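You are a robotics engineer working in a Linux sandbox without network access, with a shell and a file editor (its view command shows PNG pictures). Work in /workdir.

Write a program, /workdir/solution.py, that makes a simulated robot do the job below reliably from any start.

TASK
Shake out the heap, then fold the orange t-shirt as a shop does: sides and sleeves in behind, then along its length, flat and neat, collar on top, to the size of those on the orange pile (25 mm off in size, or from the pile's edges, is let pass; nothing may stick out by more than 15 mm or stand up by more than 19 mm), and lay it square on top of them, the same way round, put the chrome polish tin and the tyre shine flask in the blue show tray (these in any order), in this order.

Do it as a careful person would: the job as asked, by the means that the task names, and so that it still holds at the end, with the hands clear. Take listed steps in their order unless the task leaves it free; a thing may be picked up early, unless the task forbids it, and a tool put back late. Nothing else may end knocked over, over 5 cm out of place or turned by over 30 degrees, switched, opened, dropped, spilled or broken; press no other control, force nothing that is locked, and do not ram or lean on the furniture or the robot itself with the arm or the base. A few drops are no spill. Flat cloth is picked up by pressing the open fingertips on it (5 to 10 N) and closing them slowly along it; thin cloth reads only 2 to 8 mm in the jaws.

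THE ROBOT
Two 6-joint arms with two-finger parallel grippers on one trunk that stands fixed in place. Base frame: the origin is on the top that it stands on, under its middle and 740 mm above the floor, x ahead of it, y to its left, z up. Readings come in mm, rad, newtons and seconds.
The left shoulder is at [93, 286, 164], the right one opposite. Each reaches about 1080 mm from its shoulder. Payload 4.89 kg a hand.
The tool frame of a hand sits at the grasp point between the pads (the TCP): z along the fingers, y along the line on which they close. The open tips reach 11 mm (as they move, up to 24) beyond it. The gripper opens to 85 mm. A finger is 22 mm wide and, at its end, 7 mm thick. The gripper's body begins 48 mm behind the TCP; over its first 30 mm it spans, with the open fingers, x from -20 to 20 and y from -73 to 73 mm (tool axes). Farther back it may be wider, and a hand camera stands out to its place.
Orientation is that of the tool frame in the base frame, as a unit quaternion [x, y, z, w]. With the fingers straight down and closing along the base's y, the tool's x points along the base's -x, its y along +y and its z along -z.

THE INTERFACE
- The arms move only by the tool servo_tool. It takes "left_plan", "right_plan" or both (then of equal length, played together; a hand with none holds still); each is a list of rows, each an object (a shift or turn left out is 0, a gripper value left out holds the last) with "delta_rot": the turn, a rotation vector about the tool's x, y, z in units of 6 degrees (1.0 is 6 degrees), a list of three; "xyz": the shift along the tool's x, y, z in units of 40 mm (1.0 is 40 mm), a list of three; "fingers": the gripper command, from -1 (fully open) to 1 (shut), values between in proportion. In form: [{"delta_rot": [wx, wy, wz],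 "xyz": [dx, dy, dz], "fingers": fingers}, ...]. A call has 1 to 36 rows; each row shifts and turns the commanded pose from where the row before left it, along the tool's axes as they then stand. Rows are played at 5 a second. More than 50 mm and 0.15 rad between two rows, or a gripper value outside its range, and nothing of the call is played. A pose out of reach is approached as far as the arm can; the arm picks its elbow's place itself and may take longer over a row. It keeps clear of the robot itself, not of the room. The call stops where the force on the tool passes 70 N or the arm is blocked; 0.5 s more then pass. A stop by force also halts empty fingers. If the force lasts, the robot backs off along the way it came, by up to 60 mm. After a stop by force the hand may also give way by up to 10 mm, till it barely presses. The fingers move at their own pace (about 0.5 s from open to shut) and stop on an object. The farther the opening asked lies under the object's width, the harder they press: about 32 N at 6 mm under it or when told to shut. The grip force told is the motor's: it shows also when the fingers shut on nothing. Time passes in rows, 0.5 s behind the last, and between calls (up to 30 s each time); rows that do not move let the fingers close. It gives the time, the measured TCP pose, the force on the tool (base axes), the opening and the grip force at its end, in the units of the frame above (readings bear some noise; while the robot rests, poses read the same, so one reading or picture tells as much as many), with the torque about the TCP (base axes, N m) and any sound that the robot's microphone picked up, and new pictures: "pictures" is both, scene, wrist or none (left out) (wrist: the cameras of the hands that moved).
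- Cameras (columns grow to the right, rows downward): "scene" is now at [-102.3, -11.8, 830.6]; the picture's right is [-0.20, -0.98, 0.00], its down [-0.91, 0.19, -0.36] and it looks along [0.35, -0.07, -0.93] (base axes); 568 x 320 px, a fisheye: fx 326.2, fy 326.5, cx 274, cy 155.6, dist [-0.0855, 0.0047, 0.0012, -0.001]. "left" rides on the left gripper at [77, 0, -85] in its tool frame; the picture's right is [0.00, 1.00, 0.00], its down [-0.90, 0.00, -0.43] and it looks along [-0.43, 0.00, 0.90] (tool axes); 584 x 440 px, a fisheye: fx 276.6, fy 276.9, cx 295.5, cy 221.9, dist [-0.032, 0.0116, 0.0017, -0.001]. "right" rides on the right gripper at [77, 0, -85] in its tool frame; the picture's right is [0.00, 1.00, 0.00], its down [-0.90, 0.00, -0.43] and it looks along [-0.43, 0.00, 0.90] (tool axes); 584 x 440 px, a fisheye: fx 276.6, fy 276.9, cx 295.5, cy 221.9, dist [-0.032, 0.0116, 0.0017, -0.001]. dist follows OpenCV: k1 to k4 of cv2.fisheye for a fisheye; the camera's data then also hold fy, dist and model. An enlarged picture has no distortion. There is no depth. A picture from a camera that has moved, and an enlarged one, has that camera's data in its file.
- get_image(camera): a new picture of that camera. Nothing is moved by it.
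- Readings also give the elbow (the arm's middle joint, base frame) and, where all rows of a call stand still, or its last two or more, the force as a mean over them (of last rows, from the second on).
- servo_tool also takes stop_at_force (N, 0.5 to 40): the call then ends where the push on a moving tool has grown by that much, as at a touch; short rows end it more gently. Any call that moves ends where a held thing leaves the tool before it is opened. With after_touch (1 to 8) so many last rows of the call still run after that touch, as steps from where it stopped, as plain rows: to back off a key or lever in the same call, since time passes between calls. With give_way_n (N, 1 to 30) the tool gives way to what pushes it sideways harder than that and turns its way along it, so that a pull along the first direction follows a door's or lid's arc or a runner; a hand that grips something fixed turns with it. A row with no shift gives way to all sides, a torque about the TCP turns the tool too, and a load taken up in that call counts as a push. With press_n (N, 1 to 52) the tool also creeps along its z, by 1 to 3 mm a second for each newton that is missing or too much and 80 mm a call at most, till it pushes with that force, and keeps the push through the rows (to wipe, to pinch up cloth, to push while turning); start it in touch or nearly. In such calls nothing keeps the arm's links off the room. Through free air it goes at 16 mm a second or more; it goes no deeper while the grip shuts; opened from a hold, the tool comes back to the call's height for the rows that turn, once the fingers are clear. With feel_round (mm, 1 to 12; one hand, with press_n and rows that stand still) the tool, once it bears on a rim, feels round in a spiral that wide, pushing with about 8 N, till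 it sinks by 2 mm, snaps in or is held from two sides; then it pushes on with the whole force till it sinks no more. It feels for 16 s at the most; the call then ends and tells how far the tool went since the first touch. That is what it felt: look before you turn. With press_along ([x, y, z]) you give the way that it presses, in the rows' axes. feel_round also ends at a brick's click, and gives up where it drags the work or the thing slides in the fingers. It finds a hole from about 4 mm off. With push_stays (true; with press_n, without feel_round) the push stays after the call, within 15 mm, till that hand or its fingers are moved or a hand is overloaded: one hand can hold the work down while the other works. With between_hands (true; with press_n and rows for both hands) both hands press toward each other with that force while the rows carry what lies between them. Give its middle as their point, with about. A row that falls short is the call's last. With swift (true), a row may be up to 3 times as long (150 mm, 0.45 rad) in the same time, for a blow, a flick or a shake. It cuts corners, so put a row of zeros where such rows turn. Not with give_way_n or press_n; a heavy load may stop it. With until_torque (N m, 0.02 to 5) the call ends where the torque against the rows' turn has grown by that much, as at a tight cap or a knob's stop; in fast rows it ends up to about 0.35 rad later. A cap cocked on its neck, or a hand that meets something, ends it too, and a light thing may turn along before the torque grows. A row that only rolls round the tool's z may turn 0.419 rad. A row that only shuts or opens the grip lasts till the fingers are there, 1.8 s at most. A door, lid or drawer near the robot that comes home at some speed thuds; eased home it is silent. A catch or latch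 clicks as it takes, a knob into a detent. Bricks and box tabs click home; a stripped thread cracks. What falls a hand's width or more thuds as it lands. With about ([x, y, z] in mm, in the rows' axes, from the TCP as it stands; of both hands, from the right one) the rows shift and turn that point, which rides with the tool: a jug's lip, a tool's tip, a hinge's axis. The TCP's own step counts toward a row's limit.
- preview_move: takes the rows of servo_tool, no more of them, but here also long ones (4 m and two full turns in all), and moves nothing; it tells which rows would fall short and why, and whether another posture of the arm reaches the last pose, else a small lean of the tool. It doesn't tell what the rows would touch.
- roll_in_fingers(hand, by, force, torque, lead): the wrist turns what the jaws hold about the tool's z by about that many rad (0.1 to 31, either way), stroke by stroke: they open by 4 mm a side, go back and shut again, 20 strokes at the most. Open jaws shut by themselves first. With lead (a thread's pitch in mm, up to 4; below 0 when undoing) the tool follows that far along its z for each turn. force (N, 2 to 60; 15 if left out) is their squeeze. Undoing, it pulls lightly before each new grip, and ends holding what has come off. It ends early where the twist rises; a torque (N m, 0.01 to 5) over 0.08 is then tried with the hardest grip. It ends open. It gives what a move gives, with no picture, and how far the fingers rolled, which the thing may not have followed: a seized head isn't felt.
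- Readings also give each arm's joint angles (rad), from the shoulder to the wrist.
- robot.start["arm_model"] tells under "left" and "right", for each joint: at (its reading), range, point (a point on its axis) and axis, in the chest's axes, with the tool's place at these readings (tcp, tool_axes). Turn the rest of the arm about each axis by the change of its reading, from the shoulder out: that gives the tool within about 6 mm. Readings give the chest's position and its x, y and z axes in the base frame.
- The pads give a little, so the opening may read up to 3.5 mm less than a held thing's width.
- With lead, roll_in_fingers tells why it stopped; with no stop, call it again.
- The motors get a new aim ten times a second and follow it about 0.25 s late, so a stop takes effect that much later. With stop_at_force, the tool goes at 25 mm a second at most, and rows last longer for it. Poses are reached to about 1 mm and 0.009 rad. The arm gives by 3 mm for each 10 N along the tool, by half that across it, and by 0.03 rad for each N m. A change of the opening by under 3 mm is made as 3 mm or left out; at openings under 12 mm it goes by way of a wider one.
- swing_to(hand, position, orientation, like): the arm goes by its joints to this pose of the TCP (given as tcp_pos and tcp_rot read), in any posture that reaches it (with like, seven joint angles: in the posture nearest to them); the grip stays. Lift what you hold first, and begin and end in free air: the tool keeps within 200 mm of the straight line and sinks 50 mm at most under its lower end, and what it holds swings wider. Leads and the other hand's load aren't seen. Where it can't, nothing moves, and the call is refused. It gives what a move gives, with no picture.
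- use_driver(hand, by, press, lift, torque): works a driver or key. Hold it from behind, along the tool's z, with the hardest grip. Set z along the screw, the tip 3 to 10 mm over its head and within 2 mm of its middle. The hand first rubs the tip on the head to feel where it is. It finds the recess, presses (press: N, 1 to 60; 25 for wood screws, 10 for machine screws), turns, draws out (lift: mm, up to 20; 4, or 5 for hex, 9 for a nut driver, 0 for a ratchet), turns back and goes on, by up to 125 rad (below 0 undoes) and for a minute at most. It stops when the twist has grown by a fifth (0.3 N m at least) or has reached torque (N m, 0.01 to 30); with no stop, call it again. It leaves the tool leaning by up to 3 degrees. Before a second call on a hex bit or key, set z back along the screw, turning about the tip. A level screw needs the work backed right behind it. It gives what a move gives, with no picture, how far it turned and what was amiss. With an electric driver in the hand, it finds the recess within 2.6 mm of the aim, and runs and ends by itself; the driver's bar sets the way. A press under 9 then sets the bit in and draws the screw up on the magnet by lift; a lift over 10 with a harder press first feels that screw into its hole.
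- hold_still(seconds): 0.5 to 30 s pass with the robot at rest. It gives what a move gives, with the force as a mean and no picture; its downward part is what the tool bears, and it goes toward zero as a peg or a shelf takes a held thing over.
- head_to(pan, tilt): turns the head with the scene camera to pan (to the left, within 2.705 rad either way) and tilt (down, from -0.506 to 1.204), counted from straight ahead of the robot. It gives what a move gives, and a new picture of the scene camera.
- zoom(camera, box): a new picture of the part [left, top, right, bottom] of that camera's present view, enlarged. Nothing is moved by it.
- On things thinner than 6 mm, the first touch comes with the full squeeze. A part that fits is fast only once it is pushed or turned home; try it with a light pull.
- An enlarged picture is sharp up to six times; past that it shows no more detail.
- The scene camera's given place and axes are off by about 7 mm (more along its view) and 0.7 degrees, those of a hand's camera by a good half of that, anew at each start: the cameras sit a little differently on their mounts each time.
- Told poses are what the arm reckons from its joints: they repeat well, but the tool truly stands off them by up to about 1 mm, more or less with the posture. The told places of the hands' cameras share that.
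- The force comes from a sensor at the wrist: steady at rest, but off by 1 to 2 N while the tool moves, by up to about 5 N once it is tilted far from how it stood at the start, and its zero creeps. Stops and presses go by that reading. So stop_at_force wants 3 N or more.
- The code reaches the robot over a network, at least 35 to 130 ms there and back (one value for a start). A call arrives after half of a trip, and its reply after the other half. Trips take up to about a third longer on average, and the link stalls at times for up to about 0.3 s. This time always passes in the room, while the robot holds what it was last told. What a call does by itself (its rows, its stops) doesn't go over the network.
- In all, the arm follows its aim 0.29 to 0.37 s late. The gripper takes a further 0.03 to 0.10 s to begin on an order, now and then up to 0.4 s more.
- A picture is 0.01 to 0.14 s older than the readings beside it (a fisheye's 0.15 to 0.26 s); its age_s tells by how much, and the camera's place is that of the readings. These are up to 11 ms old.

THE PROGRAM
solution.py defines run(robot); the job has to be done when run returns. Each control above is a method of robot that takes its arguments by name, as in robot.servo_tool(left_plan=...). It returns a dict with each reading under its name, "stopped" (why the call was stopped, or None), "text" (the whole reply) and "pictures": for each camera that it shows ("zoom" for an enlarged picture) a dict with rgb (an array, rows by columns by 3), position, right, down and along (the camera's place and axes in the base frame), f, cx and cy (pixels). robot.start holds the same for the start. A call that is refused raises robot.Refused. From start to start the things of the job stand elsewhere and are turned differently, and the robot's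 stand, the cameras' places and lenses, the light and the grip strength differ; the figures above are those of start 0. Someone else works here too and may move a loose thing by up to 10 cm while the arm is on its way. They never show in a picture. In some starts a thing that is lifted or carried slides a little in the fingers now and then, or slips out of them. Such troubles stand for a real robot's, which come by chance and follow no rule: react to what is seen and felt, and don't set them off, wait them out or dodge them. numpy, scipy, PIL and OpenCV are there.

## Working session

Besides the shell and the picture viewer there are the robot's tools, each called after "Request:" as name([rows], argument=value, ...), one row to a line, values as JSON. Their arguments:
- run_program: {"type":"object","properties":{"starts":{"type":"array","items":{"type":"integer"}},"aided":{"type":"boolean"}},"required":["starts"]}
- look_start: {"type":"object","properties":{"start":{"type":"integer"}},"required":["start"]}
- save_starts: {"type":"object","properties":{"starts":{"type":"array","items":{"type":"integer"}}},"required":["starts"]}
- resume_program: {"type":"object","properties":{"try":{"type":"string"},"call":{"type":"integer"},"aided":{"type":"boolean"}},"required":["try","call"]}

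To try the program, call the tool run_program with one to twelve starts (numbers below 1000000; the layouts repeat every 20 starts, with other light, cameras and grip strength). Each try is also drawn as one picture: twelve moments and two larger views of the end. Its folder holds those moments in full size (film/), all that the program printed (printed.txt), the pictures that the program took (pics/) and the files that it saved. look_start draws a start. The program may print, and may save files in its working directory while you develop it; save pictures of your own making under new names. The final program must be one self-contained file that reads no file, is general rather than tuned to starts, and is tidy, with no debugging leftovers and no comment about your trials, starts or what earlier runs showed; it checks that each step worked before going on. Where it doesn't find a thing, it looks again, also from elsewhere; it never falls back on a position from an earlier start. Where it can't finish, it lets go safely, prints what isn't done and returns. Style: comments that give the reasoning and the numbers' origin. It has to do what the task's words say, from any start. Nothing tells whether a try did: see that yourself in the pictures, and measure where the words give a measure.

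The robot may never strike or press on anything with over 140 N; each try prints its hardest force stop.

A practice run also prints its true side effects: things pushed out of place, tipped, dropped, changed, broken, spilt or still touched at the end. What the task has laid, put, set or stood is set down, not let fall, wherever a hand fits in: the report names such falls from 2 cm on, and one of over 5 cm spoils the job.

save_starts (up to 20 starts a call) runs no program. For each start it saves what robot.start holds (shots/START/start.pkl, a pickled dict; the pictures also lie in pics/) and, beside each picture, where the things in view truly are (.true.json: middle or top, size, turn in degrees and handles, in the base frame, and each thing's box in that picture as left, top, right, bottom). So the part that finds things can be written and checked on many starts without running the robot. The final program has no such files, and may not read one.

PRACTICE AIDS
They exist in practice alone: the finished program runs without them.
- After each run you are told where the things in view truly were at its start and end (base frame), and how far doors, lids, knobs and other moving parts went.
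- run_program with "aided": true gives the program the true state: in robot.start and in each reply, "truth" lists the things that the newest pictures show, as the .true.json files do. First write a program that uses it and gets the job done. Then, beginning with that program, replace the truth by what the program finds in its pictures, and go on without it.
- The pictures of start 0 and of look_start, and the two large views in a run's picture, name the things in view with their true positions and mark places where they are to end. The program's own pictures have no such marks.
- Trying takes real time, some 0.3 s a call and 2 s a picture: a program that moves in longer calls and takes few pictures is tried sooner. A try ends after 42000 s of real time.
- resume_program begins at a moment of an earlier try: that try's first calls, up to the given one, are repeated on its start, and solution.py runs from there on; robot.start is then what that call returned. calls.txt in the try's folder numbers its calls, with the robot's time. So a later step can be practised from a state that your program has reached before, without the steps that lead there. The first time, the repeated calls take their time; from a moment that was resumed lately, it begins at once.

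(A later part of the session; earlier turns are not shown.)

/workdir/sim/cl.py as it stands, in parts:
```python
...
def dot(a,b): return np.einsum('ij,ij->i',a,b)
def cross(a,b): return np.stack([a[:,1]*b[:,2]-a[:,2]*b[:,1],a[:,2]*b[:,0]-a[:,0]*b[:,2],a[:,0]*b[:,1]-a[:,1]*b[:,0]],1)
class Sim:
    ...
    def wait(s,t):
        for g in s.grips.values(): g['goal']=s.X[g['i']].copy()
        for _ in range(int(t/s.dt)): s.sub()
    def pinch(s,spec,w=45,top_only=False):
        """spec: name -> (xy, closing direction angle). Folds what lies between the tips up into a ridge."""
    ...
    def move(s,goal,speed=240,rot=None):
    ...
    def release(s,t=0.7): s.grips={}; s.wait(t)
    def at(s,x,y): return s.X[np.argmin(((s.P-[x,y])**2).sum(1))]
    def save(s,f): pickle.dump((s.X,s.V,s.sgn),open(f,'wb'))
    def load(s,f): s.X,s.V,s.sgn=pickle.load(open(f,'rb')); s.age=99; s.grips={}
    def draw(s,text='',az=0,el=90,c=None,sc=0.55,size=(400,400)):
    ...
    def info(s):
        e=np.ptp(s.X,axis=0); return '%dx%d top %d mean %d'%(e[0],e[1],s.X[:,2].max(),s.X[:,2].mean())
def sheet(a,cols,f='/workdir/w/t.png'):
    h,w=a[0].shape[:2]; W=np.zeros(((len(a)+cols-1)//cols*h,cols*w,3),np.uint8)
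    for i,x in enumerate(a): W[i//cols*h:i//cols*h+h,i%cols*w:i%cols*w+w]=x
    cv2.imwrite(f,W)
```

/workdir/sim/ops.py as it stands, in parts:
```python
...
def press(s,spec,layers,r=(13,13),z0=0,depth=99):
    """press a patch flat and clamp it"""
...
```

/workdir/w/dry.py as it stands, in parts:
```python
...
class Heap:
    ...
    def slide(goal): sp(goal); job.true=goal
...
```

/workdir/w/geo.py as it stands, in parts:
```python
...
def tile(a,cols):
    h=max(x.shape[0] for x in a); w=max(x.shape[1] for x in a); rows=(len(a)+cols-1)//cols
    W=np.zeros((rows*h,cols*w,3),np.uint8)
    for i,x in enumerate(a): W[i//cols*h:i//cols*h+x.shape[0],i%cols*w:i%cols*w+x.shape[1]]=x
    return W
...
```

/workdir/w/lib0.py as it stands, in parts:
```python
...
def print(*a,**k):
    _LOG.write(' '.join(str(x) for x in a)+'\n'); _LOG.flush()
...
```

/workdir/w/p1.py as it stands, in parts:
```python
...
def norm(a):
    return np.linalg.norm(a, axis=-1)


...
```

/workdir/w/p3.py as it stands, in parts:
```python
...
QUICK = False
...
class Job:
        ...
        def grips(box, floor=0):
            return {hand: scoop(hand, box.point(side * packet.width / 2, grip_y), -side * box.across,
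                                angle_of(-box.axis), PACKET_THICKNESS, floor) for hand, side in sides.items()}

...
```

```bash
cd /workdir
cd sim; cat > c2.py <<'E'
from ops import *
import cl
S=28.6
def gmesh(h):
    half=[(229,0),(229,400),(291,372),(352,490),(229,586),(76,667),(40,649)]
    poly=np.array(half+[(0,645)]+[(-x,y) for x,y in half[::-1]],np.float32); cl.POLY=poly
    B=[]
    for a,b in zip(poly,np.roll(poly,-1,0)):
        n=max(1,int(round(np.linalg.norm(b-a)/h))); B+=[a+(b-a)*i/n for i in range(n)]
    I=[(i*h,j*h) for i in range(-30,31) for j in range(50) if cv2.pointPolygonTest(poly,(float(i*h),float(j*h)),True)>0.55*h]
    P=np.vstack([B,I]).astype(float); rs=np.random.RandomState(0)
    T=Delaunay(P+rs.randn(*P.shape)*0.05).simplices
    def ar(t): a,b=P[t[1]]-P[t[0]],P[t[2]]-P[t[0]]; return abs(a[0]*b[1]-a[1]*b[0])/2
    return P,np.array([t for t in T if cv2.pointPolygonTest(poly,tuple(map(float,P[t].mean(0))),True)>1 and ar(t)>20])
cl.mesh=gmesh
def make(h=S,**k): return Sim(h,**{'k':4e5,'dt':7e-4,**k})
def pinch2(s,a,b,w=40):
    """a,b: material points"""
    s.pinch({'L':(s.at(*a)[:2].copy(),0),'R':(s.at(*b)[:2].copy(),0)},w); return s.grips['L']['p'].copy(),s.grips['R']['p'].copy()
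def zfold(s,xf=143,turnL=290,turnR=290,beyond=45,w=280):
    L,R=pinch2(s,(xf,600),(xf,20)); L=L+7*Y; R=R-7*Y; L[2]=R[2]=0; L[0]=R[0]=xf
    def two(t,z,zr=None): return {'L':L+X*t+z*Z,'R':R+X*t+(zr or z)*Z}
    s.move(two(-50,120),300); s.move(two(-130,330),400); s.move(two(-70,515),400); s.move(two(-70,500),40)
    s.move(two(-w-beyond,turnL,turnR)); s.wait(0.1); s.move(two(-150,135)); s.move(two(-40,30)); s.move(two(0,6),150); s.release()
def prof(s,ys): return [tuple(np.round(edges(s,y)).astype(int).tolist()) for y in ys]
def scoop2(s,y,layers=2,inset=27):
    a,b=edges(s,y); return press(s,{'R':np.array([a+inset,y]),'L':np.array([b-inset,y])},layers,(27,15))
def path(s,g,st,speed=240):
    for y,z in st: s.move({h:g[h]+Y*y+Z*z for h in g},speed)
def hem(s): return [s.at(x,0).round().astype(int).tolist() for x in (-229,0,229)]
def widths(s,n=6):
    ys=np.linspace(s.X[:,1].min()+20,s.X[:,1].max()-55,n); return [int(np.diff(np.round(edges(s,y)))[0]) for y in ys]
def edges(s,y):
    a,b=s.X[s.e[:,0]],s.X[s.e[:,1]]; m=(a[:,1]-y)*(b[:,1]-y)<0; t=(y-a[m,1])/(b[m,1]-a[m,1]); x=a[m,0]+t*(b[m,0]-a[m,0]); return x.min(),x.max()
E
cat > k1.py <<'E'
from c2 import *
import sys
out=[]; part=int(sys.argv[1])
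for (c,mu,muc) in [(16,0.4,1.0),(22,0.4,1.0),(16,0.7,1.0),(12,0.4,0.8),(22,0.7,1.0),(28,0.5,1.0)][part::2]:
    t0=time.time(); s=make(c=c,mu=mu,muc=muc)
    zfold(s,143,250,250,55,275); r='%s Z250 %s %s'%((c,mu,muc),widths(s),s.info()); s.draw(r); s.save(f'/tmp/s{part}.pkl')
    g=scoop2(s,305); path(s,g,[(25,95),(133,190),(175,190),(-110,190),(-250,85),(-285,10)]); s.release()
    r+='\n    h190 %s %s hem-fold %d'%(widths(s),s.info(),s.at(0,0)[1]-s.X[:,1].min()); s.draw('h190')
    s.load(f'/tmp/s{part}.pkl'); g=scoop2(s,312); path(s,g,[(15,90),(90,200),(150,270),(30,270),(-155,130),(-290,10)]); s.release()
    r+='\n    h270 %s %s hem-fold %d'%(widths(s),s.info(),s.at(0,0)[1]-s.X[:,1].min()); s.draw('h270'); out+=s.shots
    s=make(c=c,mu=mu,muc=muc); zfold(s); r+='\n    Z290 %s %s'%(widths(s),s.info()); s.draw('Z290',el=-90); out+=s.shots
    print(r,'wall %.0f'%(time.time()-t0),flush=True)
pickle.dump(out,open(f'/tmp/o{part}.pkl','wb'))
E
export OMP_NUM_THREADS=1 OPENBLAS_NUM_THREADS=1; (python3 k1.py 0 > /tmp/l0 2>&1 & python3 k1.py 1 > /tmp/l1 2>&1; wait); cat /tmp/l0 /tmp/l1; python3 -c "
from cl import *
sheet(pickle.load(open('/tmp/o0.pkl','rb'))+pickle.load(open('/tmp/o1.pkl','rb')),8); im=cv2.imread('/workdir/w/t.png'); cv2.imwrite('/workdir/w/t.png',cv2.resize(im,None,fx=.6,fy=.6,interpolation=cv2.INTER_AREA))"
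```

```text
(16, 0.4, 1.0) Z250 [256, 257, 257, 257, 256, 242] 259x667 top 35 mean 3
    h190 [256, 256, 257, 258, 255, 245] 260x343 top 41 mean 10 hem-fold 143
    h270 [256, 258, 259, 259, 261, 242] 260x343 top 40 mean 11 hem-fold 257
    Z290 [256, 250, 239, 242, 251, 257] 271x667 top 32 mean 5 wall 19
(16, 0.7, 1.0) Z250 [249, 243, 245, 250, 252, 253] 268x668 top 30 mean 4
    h190 [241, 256, 272, 286, 293, 285] 300x358 top 67 mean 19 hem-fold 145
    h270 [192, 268, 275, 289, 297, 241] 307x349 top 81 mean 21 hem-fold 246
    Z290 [216, 258, 274, 282, 279, 266] 284x665 top 41 mean 6 wall 17
(22, 0.7, 1.0) Z250 [251, 250, 250, 250, 251, 251] 266x668 top 29 mean 5
    h190 [243, 271, 281, 292, 279, 284] 302x365 top 55 mean 14 hem-fold 176
    h270 [257, 269, 276, 297, 330, 306] 346x349 top 73 mean 18 hem-fold 274
    Z290 [247, 254, 261, 267, 269, 262] 272x668 top 30 mean 4 wall 16
(22, 0.4, 1.0) Z250 [257, 256, 257, 257, 257, 248] 263x668 top 43 mean 3
    h190 [256, 257, 257, 258, 256, 249] 258x349 top 30 mean 7 hem-fold 142
    h270 [256, 259, 261, 263, 265, 252] 268x350 top 38 mean 11 hem-fold 255
    Z290 [257, 257, 256, 254, 256, 252] 273x667 top 33 mean 5 wall 19
(12, 0.4, 0.8) Z250 [207, 214, 223, 233, 240, 235] 246x665 top 41 mean 7
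    h190 [166, 235, 249, 261, 252, 264] 281x357 top 75 mean 26 hem-fold 134
    h270 [214, 241, 262, 281, 288, 229] 294x355 top 64 mean 24 hem-fold 222
    Z290 [246, 242, 249, 255, 257, 255] 268x664 top 34 mean 7 wall 16
(28, 0.5, 1.0) Z250 [257, 257, 257, 257, 258, 249] 263x667 top 41 mean 3
    h190 [256, 257, 257, 258, 256, 248] 259x349 top 34 mean 8 hem-fold 142
    h270 [257, 257, 257, 257, 268, 262] 277x342 top 41 mean 9 hem-fold 257
    Z290 [256, 253, 251, 252, 256, 259] 271x668 top 29 mean 5 wall 19
```

View /workdir/w/t.png

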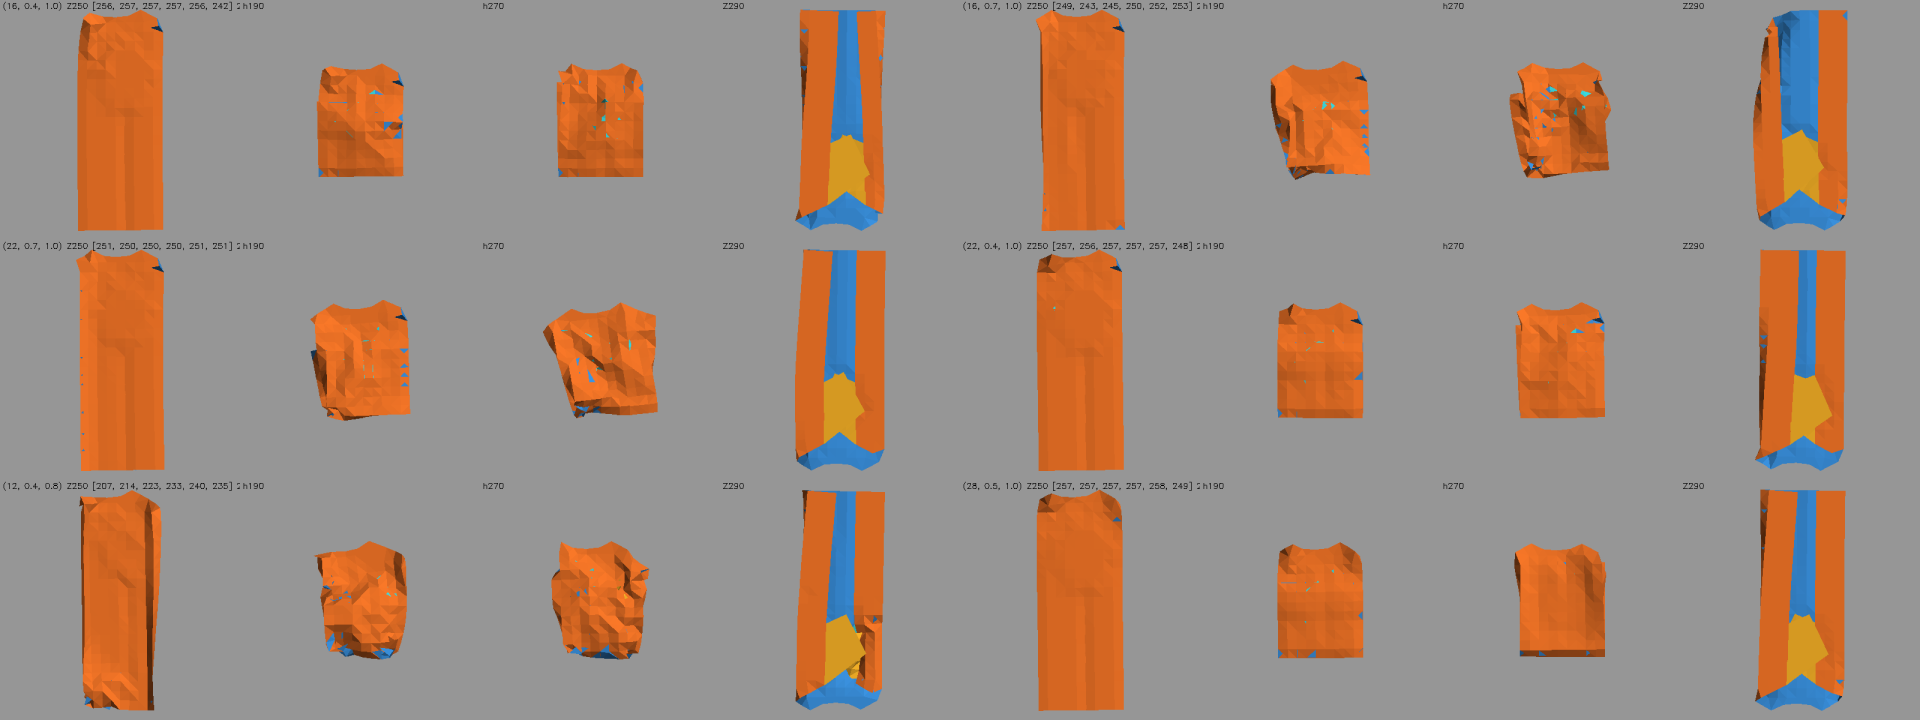

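```bash
cd /workdir; python3 - <<'E'
import pickle,glob,re
for run in ['009_start1','009_start17','010_start7','010_start6','010_start16','010_start1']:
    t=open(f'runs/{run}/log.txt').read().split('\n'); last=0; act='heap'; calls=[]
    for l in t:
        m=re.match(r'\s*(\d+) zoom',l)
        if m: last=int(m[1])
        m=re.match(r'== (shake_out|lay_flat|fold_sides|fold_length|stack|put_down)',l)
        if m: act=m[1]
        if '-> find_shirt' in l or '== put_in_tray (find_flask' in l: calls.append((last,act))
    log=pickle.load(open(f'runs/{run}/log.pkl','rb')); o=[]
    for c,a in calls:
        th=None
        for n,_,_,r in log:
            if n>c: break
            for x in r.get('truth') or []:
                if x['name']=='orange t-shirt': th=x
        o.append('%s z%d top%d'%(a,th['centre'][2],th['top_z']))
    print(run,o)
print(th)
E
cd sim; cat >> c2.py <<'E'
class Shell(Sim):
    """bending torque proportional to the angle"""
    def __init__(s,h,c=20,**k):
        Sim.__init__(s,h,c=0,**k); P=s.P; E={}
        for t in s.T:
            for i in range(3): E.setdefault(tuple(sorted((t[i],t[(i+1)%3]))),[]).append(t[(i+2)%3])
        H=np.array([(a,b,o[0],o[1]) for (a,b),o in E.items() if len(o)==2]); s.H=H
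        e=P[H[:,1]]-P[H[:,0]]; l=np.linalg.norm(e,axis=1); e/=l[:,None]; hs=[];ts=[]
        for j in (2,3):
            d=P[H[:,j]]-P[H[:,0]]; hs.append(np.abs(d[:,0]*e[:,1]-d[:,1]*e[:,0])); ts.append((d*e).sum(1)/l)
        s.h1,s.h2=hs; area=cv2.contourArea(cl.POLY)/s.n; s.kb=G/area*c**3*l/((hs[0]+hs[1])/2); m=len(H); r=np.arange(m)
        def M(j,t): return sp.csr_matrix((np.r_[np.ones(m),-(1-t),-t],(np.tile(r,3),np.r_[H[:,j],H[:,0],H[:,1]])),(m,s.n))
        s.M1,s.M2=M(2,ts[0]),M(3,ts[1]); s.M1t,s.M2t=s.M1.T.tocsr(),s.M2.T.tocsr(); s.th0=np.zeros(m); s.Q=s.Q*0; s.k4=0; s.plast=None
    def load(s,f): s.X,s.V,s.sgn,s.th0=pickle.load(open(f,'rb')); s.age=99; s.grips={}; s.k4=0
    def save(s,f): pickle.dump((s.X,s.V,s.sgn,s.th0),open(f,'wb'))
    def sub(s):
        if s.k4%2==0:
            X=s.X; e=X[s.H[:,1]]-X[s.H[:,0]]; e/=np.sqrt(dot(e,e))[:,None]
            n1=cross(e,s.M1@X); n2=cross(s.M2@X,e); n1/=np.sqrt(dot(n1,n1))[:,None]+1e-9; n2/=np.sqrt(dot(n2,n2))[:,None]+1e-9
            th=np.arctan2(dot(cross(n2,n1),e),dot(n1,n2)); th=s.th0+(th-s.th0+np.pi)%(2*np.pi)-np.pi; T=-s.kb*(th+0.5*(th-s.th0)); s.th0=th
            s.Fb=s.M1t@(n1*(T/s.h1)[:,None])+s.M2t@(n2*(T/s.h2)[:,None])
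        s.k4+=1; s.V+=s.Fb*s.dt; Sim.sub(s)
HEX=mesh
def make(h=S,grid=True,**k):
    cl.mesh=gmesh; gmesh(h)
    if not grid: cl.mesh=HEX
    return Shell(h,**{'k':4e5,'dt':7e-4,**k})
E
cat > k1.py <<'E'
from c2 import *
import sys
out=[]; part=int(sys.argv[1])
for (h,grid,c,mu,muc) in [(S,1,12,0.4,1.0),(S,1,17,0.4,1.0),(S,1,23,0.4,1.0),(20,1,17,0.4,1.0),(20,0,17,0.4,1.0),(20,1,23,0.5,1.0),(S,0,17,0.4,0.8),(20,0,23,0.5,0.8)][part::2]:
    t0=time.time(); s=make(h,grid,c=c,mu=mu,muc=muc)
    zfold(s,143,250,250,55,275); r='%s Z250 %s %s'%((h,grid,c,mu,muc),widths(s),s.info()); s.draw(r); s.save(f'/tmp/s{part}.pkl')
    g=scoop2(s,305); path(s,g,[(25,95),(133,190),(175,190),(-110,190),(-250,85),(-285,10)]); s.release()
    r+='\n    h190 %s %s hem-fold %d'%(widths(s),s.info(),s.at(0,0)[1]-s.X[:,1].min()); s.draw('h190'); out+=s.shots
    s=make(h,grid,c=c,mu=mu,muc=muc); zfold(s); r+='\n    Z290 %s %s'%(widths(s),s.info()); s.draw('Z290',el=-90)
    g=scoop2(s,312); path(s,g,[(15,90),(90,200),(150,270),(30,270),(-155,130),(-290,10)]); s.release()
    r+='\n    h270 %s %s hem-fold %d'%(widths(s),s.info(),s.at(0,0)[1]-s.X[:,1].min()); s.draw('h270'); out+=s.shots
    print(r,'wall %.0f'%(time.time()-t0),flush=True)
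pickle.dump(out,open(f'/tmp/o{part}.pkl','wb'))
E
cat > go.sh <<'E'
export OMP_NUM_THREADS=1 OPENBLAS_NUM_THREADS=1; cd /workdir/sim; (python3 $1 0 > /tmp/l0 2>&1 & python3 $1 1 > /tmp/l1 2>&1; wait); cat /tmp/l0 /tmp/l1; python3 -c "
from cl import *
sheet(pickle.load(open('/tmp/o0.pkl','rb'))+pickle.load(open('/tmp/o1.pkl','rb')),${2:-8}); im=cv2.imread('/workdir/w/t.png'); cv2.imwrite('/workdir/w/t.png',cv2.resize(im,None,fx=${3:-.5},fy=${3:-.5},interpolation=cv2.INTER_AREA))"
E
bash go.sh k1.py
```

```text
009_start1 ['heap z44 top144', 'shake_out z13 top54', 'lay_flat z6 top55', 'fold_sides z7 top27']
009_start17 ['heap z44 top144', 'shake_out z18 top76', 'lay_flat z11 top66', 'fold_sides z8 top28', 'fold_length z18 top50', 'put_down z42 top82', 'put_down z35 top125']
010_start7 ['heap z44 top144', 'shake_out z14 top69', 'lay_flat z7 top45', 'fold_sides z8 top38', 'fold_length z14 top52', 'stack z53 top86']
010_start6 ['heap z44 top144', 'shake_out z13 top54', 'lay_flat z6 top46', 'fold_sides z7 top35', 'fold_length z14 top47', 'stack z51 top97']
010_start16 ['heap z44 top144', 'shake_out z14 top62', 'lay_flat z9 top65', 'fold_sides z8 top29', 'fold_length z14 top47', 'stack z51 top91']
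010_start1 ['heap z44 top144', 'shake_out z13 top57', 'lay_flat z5 top51', 'fold_sides z6 top31', 'fold_length z14 top54', 'put_down z36 top85']
{'name': 'orange t-shirt', 'centre': [655.0, 493.0, 36.0], 'corners': [[428.0, 520.0, 32.0], [598.0, 169.0, 8.0], [740.0, 249.0, 18.0], [679.0, 791.0, 1.0]], 'top_z': 85.0, 'own_corners': [[567.0, 194.0, 8.0], [622.0, 400.0, 3.0], [646.0, 767.0, 28.0], [476.0, 508.0, 23.0]], 'lies_open': 0.38, 'neck': [564.0, 632.0, 41.0]}
(28.6, 1, 12, 0.4, 1.0) Z250 [274, 267, 259, 250, 248, 225] 274x664 top 31 mean 5
    h190 [217, 266, 280, 241, 236, 213] 305x369 top 76 mean 21 hem-fold 106
    Z290 [256, 256, 251, 239, 239, 189] 257x655 top 66 mean 8
    h270 [257, 259, 259, 259, 261, 252] 275x344 top 66 mean 14 hem-fold 254 wall 21
(28.6, 1, 23, 0.4, 1.0) Z250 [256, 253, 251, 252, 253, 253] 267x667 top 30 mean 5
    h190 [203, 277, 288, 304, 311, 287] 326x389 top 68 mean 14 hem-fold 147
    Z290 [249, 256, 262, 270, 276, 271] 281x667 top 30 mean 5
    h270 [267, 287, 303, 334, 337, 338] 360x349 top 63 mean 18 hem-fold 199 wall 20
(20, 0, 17, 0.4, 1.0) Z250 [274, 275, 270, 262, 259, 256] 283x670 top 21 mean 4
    h190 [273, 292, 294, 289, 275, 272] 294x375 top 40 mean 11 hem-fold 217
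    Z290 [285, 292, 286, 278, 274, 273] 296x668 top 26 mean 4
    h270 [286, 293, 295, 303, 307, 307] 316x364 top 37 mean 12 hem-fold 294 wall 41
(28.6, 0, 17, 0.4, 0.8) Z250 [247, 247, 247, 248, 249, 248] 255x666 top 27 mean 4
    h190 [242, 258, 263, 285, 291, 292] 303x371 top 63 mean 19 hem-fold 89
    Z290 [285, 297, 291, 284, 279, 270] 297x669 top 29 mean 4
    h270 [292, 310, 307, 304, 309, 318] 352x343 top 52 mean 18 hem-fold 202 wall 24
(28.6, 1, 17, 0.4, 1.0) Z250 [233, 257, 257, 256, 253, 253] 260x667 top 45 mean 5
    h190 [258, 257, 256, 254, 245, 256] 271x345 top 46 mean 10 hem-fold 143
    Z290 [248, 248, 257, 266, 271, 266] 274x667 top 30 mean 4
    h270 [257, 280, 294, 312, 334, 299] 359x340 top 60 mean 20 hem-fold 251 wall 22
(20, 1, 17, 0.4, 1.0) Z250 [263, 254, 249, 250, 248, 244] 268x671 top 27 mean 4
    h190 [260, 260, 258, 261, 258, 256] 263x361 top 44 mean 11 hem-fold 175
    Z290 [276, 274, 272, 266, 264, 258] 285x671 top 21 mean 4
    h270 [165, 285, 297, 309, 324, 317] 326x360 top 40 mean 12 hem-fold 262 wall 36
(20, 1, 23, 0.5, 1.0) Z250 [270, 264, 251, 243, 250, 256] 272x671 top 22 mean 5
    h190 [255, 282, 283, 283, 275, 275] 293x385 top 32 mean 9 hem-fold 209
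    Z290 [279, 271, 267, 266, 266, 261] 284x672 top 22 mean 5
    h270 [280, 285, 305, 317, 334, 326] 346x361 top 42 mean 11 hem-fold 314 wall 34
(20, 0, 23, 0.5, 0.8) Z250 [280, 276, 267, 265, 268, 271] 285x669 top 23 mean 6
    h190 [274, 276, 278, 285, 282, 260] 285x368 top 45 mean 15 hem-fold 235
    Z290 [291, 285, 281, 280, 280, 278] 297x669 top 24 mean 5
    h270 [295, 327, 360, 389, 406, 341] 416x361 top 38 mean 10 hem-fold 292 wall 43
```

View /workdir/w/t.png

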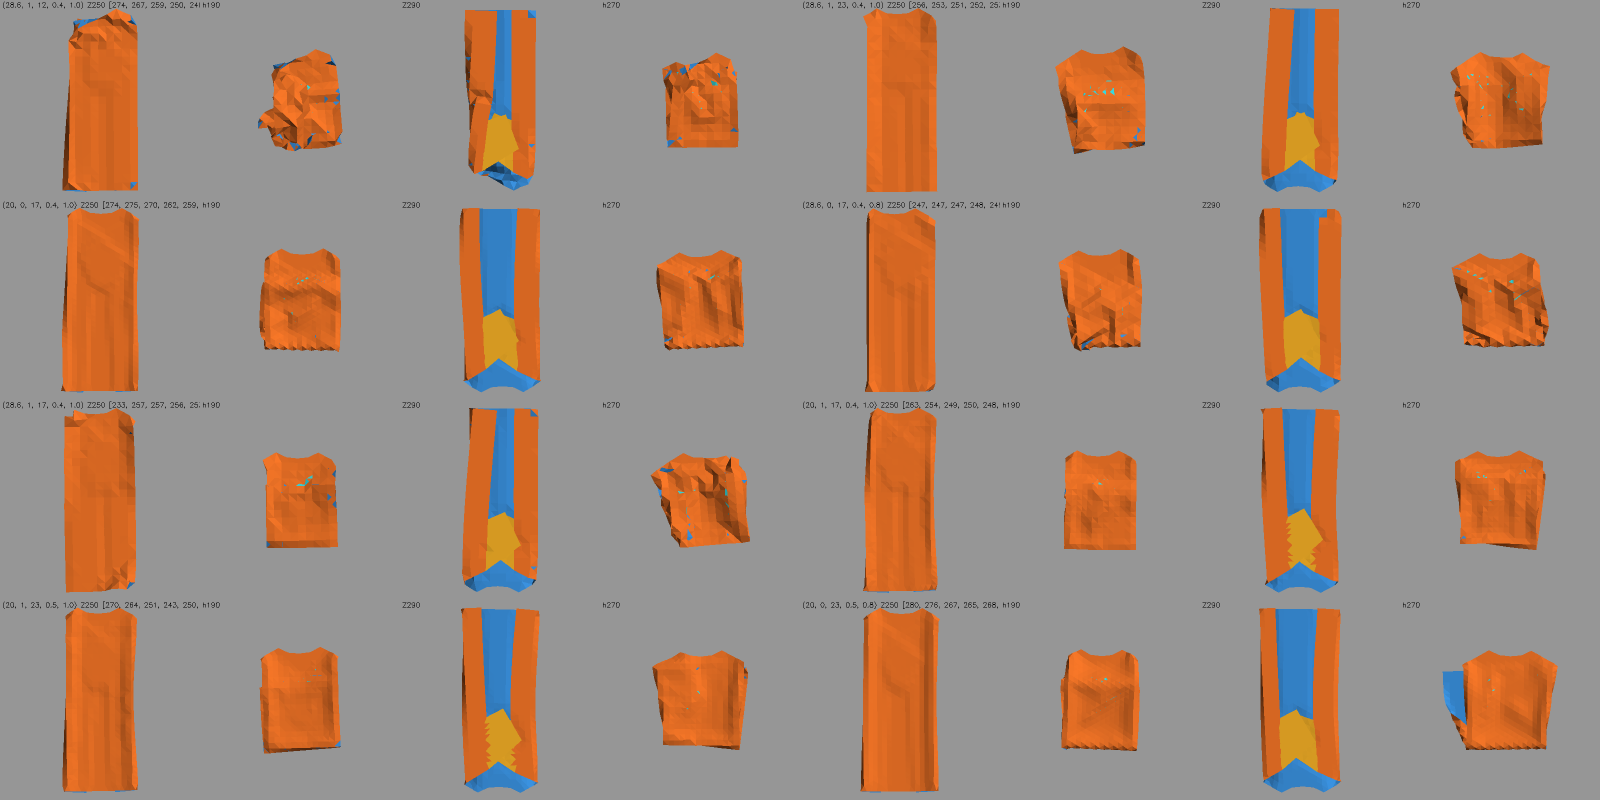

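```bash
cd /workdir/sim; cat >> c2.py <<'E'
ENS=[dict(h=20,grid=1,c=29,mu=0.4,muc=1.0),dict(h=20,grid=0,c=28,mu=0.45,muc=1.0)]
def heights(s,z0=0):
    lo=s.X[:,:2].min(0)-4; n=(np.ptp(s.X[:,:2],axis=0)/4+3).astype(int); H=np.zeros(n)
    for a in np.linspace(0,1,8):
        for b in np.linspace(0,1-a,8):
            p=s.X[s.T[:,0]]*a+s.X[s.T[:,1]]*b+s.X[s.T[:,2]]*(1-a-b); i=((p[:,:2]-lo)/4).astype(int); np.maximum.at(H,(i[:,0],i[:,1]),p[:,2]-z0)
    v=H[H>0.5]; return 'h50/90/max %d/%d/%d'%tuple(np.percentile(v,[50,90,100]))
def rep(s,n=6): return '%s %s %s'%(widths(s,n),s.info().split(' top')[0],heights(s))
def hemrep(s): y0=s.X[:,1].min(); return 'hem %s'%[(int(s.at(x,0)[0]),int(s.at(x,0)[1]-y0)) for x in (-229,0,229)]
E
cat > k2.py <<'E'
from c2 import *
import sys
out=[]; part=int(sys.argv[1]); t0=time.time()
s=make(**ENS[part]); zfold(s,133,295,280,45); print('strip',rep(s),prof(s,[20,300,600])); s.save(f'strip{part}.pkl'); s.draw('strip')
for y1,h1,h2 in [(140,160,190),(170,190,200),(110,130,215)]:
    s.load(f'strip{part}.pkl'); y0=s.at(0,0)[1]
    g=scoop2(s,y0+y1); path(s,g,[(10,h1*.5),(y1*.6,h1),(y1*.6-20,y1),(-.4*y1-30,10)]); s.release(); s.draw('t1')
    r='y1 %d: %s %s'%(y1,rep(s),hemrep(s)); f=s.X[:,1].min(); yg=s.X[:,1].max()-352; d=yg-f
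    g=scoop2(s,yg); path(s,g,[(-.3*d,.65*h2),(-d,h2),(-1.5*d,.7*h2),(-2*d-10,10)]); s.release(); s.draw('t2'); s.draw('t2',el=-90); s.draw('side',az=90,el=3)
    print(r,'\n    d',int(d),rep(s),hemrep(s),'fold at',int(s.X[:,1].min()-y0),flush=True); s.save(f'pack{part}_{y1}.pkl')
pickle.dump(s.shots[1:],open(f'/tmp/o{part}.pkl','wb')); print(time.time()-t0)
E
bash go.sh k2.py 8 .55
```

```text
strip [273, 268, 265, 267, 267, 268] 279x668 h50/90/max 8/24/30 [(-140, 132), (-140, 124), (-138, 130)]
y1 140: [152, 293, 264, 267, 269, 273] 304x546 h50/90/max 12/28/38 hem [(-115, 141), (-32, 134), (42, 155)] 
    d 194 [279, 280, 280, 282, 290, 265] 297x361 h50/90/max 18/37/44 hem [(-97, 302), (-17, 295), (58, 300)] fold at -184
y1 170: [209, 291, 267, 268, 270, 273] 301x526 h50/90/max 12/29/49 hem [(-114, 144), (-37, 141), (8, 158)] 
    d 174 [277, 281, 267, 271, 274, 276] 298x402 h50/90/max 22/45/104 hem [(-56, 165), (-27, 114), (6, 62)] fold at -198
y1 110: [279, 266, 265, 267, 269, 273] 295x578 h50/90/max 11/26/40 hem [(-89, 123), (-6, 86), (80, 104)] 
    d 226 [279, 283, 290, 296, 300, 276] 314x358 h50/90/max 17/32/38 hem [(-49, 314), (2, 306), (80, 304)] fold at -240
40.677714824676514
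strip [282, 282, 278, 275, 276, 280] 289x669 h50/90/max 8/24/28 [(-139, 143), (-141, 136), (-135, 144)]
y1 140: [297, 355, 277, 277, 281, 286] 373x549 h50/90/max 10/27/37 hem [(-193, 117), (-2, 106), (145, 131)] 
    d 197 [294, 311, 332, 354, 368, 296] 377x368 h50/90/max 14/35/44 hem [(-221, 280), (-1, 284), (77, 289)] fold at -190
y1 170: [293, 310, 275, 279, 282, 286] 321x509 h50/90/max 11/28/38 hem [(-136, 154), (-8, 148), (71, 162)] 
    d 157 [323, 311, 282, 288, 298, 304] 330x401 h50/90/max 22/41/77 hem [(-166, 5), (-3, 43), (75, 41)] fold at -162
y1 110: [308, 312, 279, 276, 279, 286] 374x594 h50/90/max 9/26/43 hem [(-176, 80), (-10, 63), (171, 125)] 
    d 242 [295, 348, 398, 448, 460, 317] 461x369 h50/90/max 11/31/42 hem [(-227, 276), (-7, 283), (233, 285)] fold at -272
44.626445293426514
```

View /workdir/w/t.png

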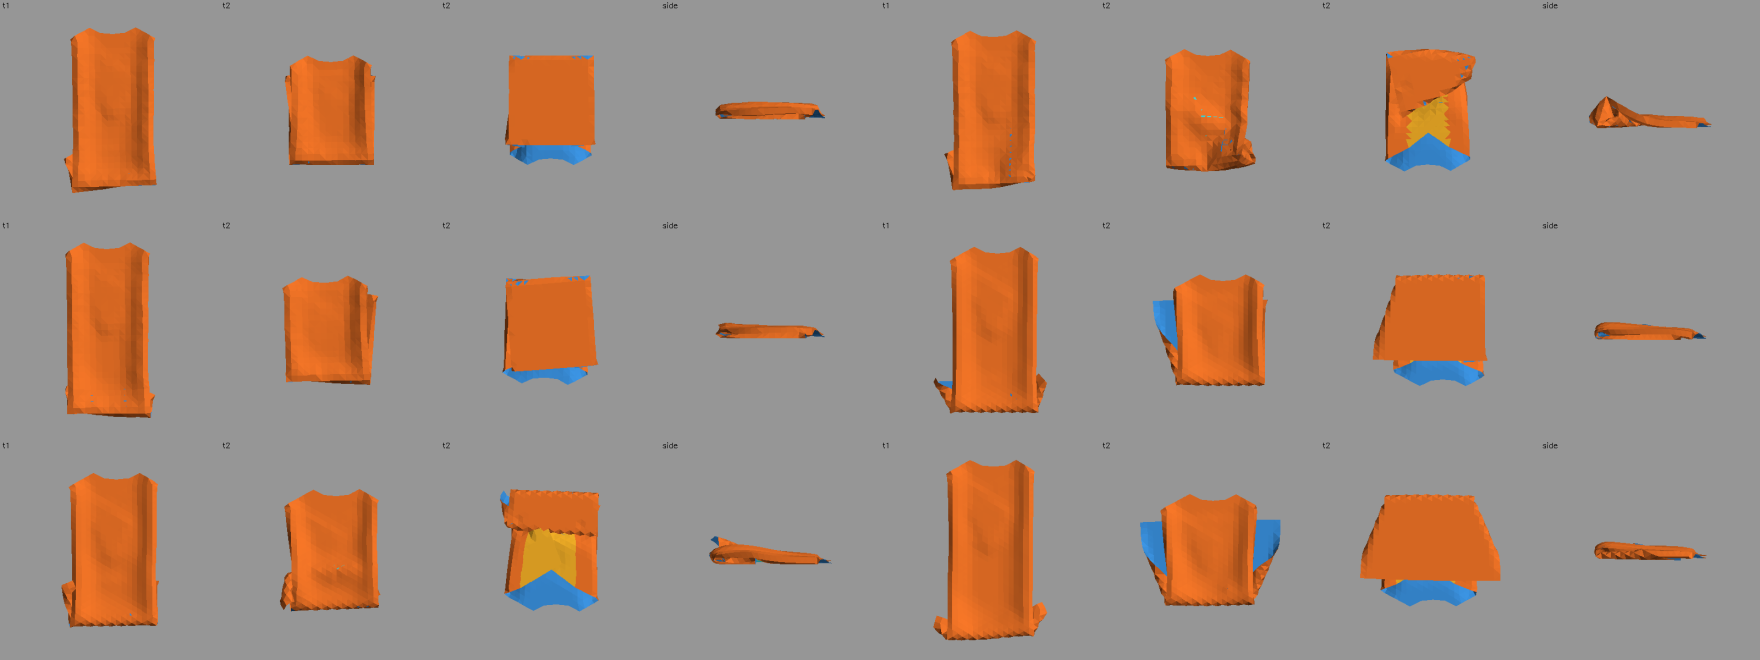

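```bash
cd /workdir
cd sim; cat > k3.py <<'E'
from c2 import *
import sys
part=int(sys.argv[1]); t0=time.time()
s=make(**ENS[part])
# face up; near fold line x=-xf; lay away (+x)
xf=140; L,R=pinch2(s,(-xf,600),(-xf,20)); L=L+7*Y; R=R-7*Y; L[2]=R[2]=0; L[0]=R[0]=0
two=lambda t,z,tr=None,zr=None:{'L':L+X*t+z*Z,'R':R+X*(t if tr is None else tr)+(zr or z)*Z}
s.move(two(-90,120),300); s.move(two(-100,400),400); s.move(two(-330,520,-230),400); s.wait(.3); s.move(two(-345,490,-235),100)
s.move(two(-235,372)); s.move(two(-50,185)); s.move(two(110,30)); s.move(two(140,10),150); s.release()
print('A',rep(s),prof(s,[20,300,600]),s.at(0,300).round()); s.draw('A'); s.save(f'A{part}.pkl')
for loop in (20,):
    x0=s.at(0,300)[0]; far=edges(s,300)[1]
    tip=s.at(338,485)[:2].copy(); hm=s.at(215,14)[:2].copy(); s.pinch({'L':(tip,0),'R':(hm,0)},40); a={h:s.grips[h]['p'].copy() for h in 'LR'}
    fold=far-286+loop/2; b={h:np.array([2*fold-a[h][0],a[h][1],a[h][2]]) for h in a}
    b={h:b[h]-X*loop for h in b}
    arc(s,a,b,zend=12); s.release(); print('B',rep(s),prof(s,[20,300,600])); s.draw('B'); s.save(f'B{part}.pkl')
y0=s.X[:,1].min(); top=s.X[:,1].max(); g=scoop2(s,y0+18); d=top-362-(y0+18)
drag=300; f=d-drag
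path(s,g,[(-60,50),(f-.8*d,.55*d),(f-.3*d,.85*d),(f+.3*d,.85*d),(f+.75*d,.5*d),(f+d-25,25)]); s.release()
print('hem',rep(s),hemrep(s)); s.draw('hem'); s.save(f'H{part}.pkl')
# page turn by the far edge
y0,y1=s.X[:,1].min(),s.X[:,1].max(); xa,xb=edges(s,(y0+y1)/2)
g=press(s,{'R':np.array([xb-27,y0+30]),'L':np.array([xb-27,y1-85])},4,(27,15)); w=xb-xa-27
for t in np.linspace(0,np.pi,7)[1:]:
    s.move({h:g[h]+X*(-w*(1-np.cos(t)))+Z*(w*.97*np.sin(t)+5) for h in g},rot=ry(-np.degrees(t)*.5))
s.release(); print('page',rep(s),hemrep(s)); s.draw('page')
# flip end over end
s.load(f'H{part}.pkl'); g=scoop2(s,y1-90,4); t=y1-90-y0
for q in np.linspace(0,np.pi,7)[1:]:
    s.move({h:g[h]+Y*(-t*(1-np.cos(q)))+Z*((t+30)*np.sin(q)+5) for h in g},rot=rx(np.degrees(q)))
s.release(); print('flip',rep(s),hemrep(s)); s.draw('flip'); s.draw('flip',az=90,el=3)
pickle.dump(s.shots,open(f'/tmp/o{part}.pkl','wb')); print(time.time()-t0)
E
bash go.sh k3.py 6 .7
```

```text
A [354, 349, 349, 348, 467, 308] 479x672 h50/90/max 1/18/27 [(-221, 133), (-210, 138), (-183, 150)] [ 19. 299.   2.]
B [277, 278, 277, 276, 277, 277] 302x674 h50/90/max 8/25/31 [(-148, 130), (-139, 137), (-129, 149)]
hem [299, 299, 300, 299, 296, 294] 306x355 h50/90/max 15/34/40 hem [(73, 303), (28, 300), (-74, 306)]
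page [238, 259, 280, 282, 300, 295] 306x348 h50/90/max 21/47/57 hem [(-409, 289), (-385, 298), (-145, 309)]
flip [221, 310, 309, 304, 299, 299] 312x308 h50/90/max 25/32/38 hem [(76, 68), (36, 65), (-72, 55)]
39.774523973464966
A [351, 349, 347, 345, 460, 306] 471x675 h50/90/max 1/18/28 [(-209, 142), (-195, 152), (-182, 165)] [ 35. 305.   2.]
B [249, 256, 262, 269, 271, 279] 282x676 h50/90/max 8/24/28 [(-121, 129), (-121, 144), (-120, 158)]
hem [275, 276, 285, 291, 292, 297] 299x341 h50/90/max 20/37/42 hem [(49, 328), (25, 319), (-50, 313)]
page [209, 244, 279, 313, 332, 299] 344x335 h50/90/max 18/41/52 hem [(-401, 328), (-384, 323), (-145, 325)]
flip [219, 304, 303, 301, 296, 286] 305x287 h50/90/max 33/44/50 hem [(74, 0), (27, 15), (-54, 29)]
44.019415616989136
```

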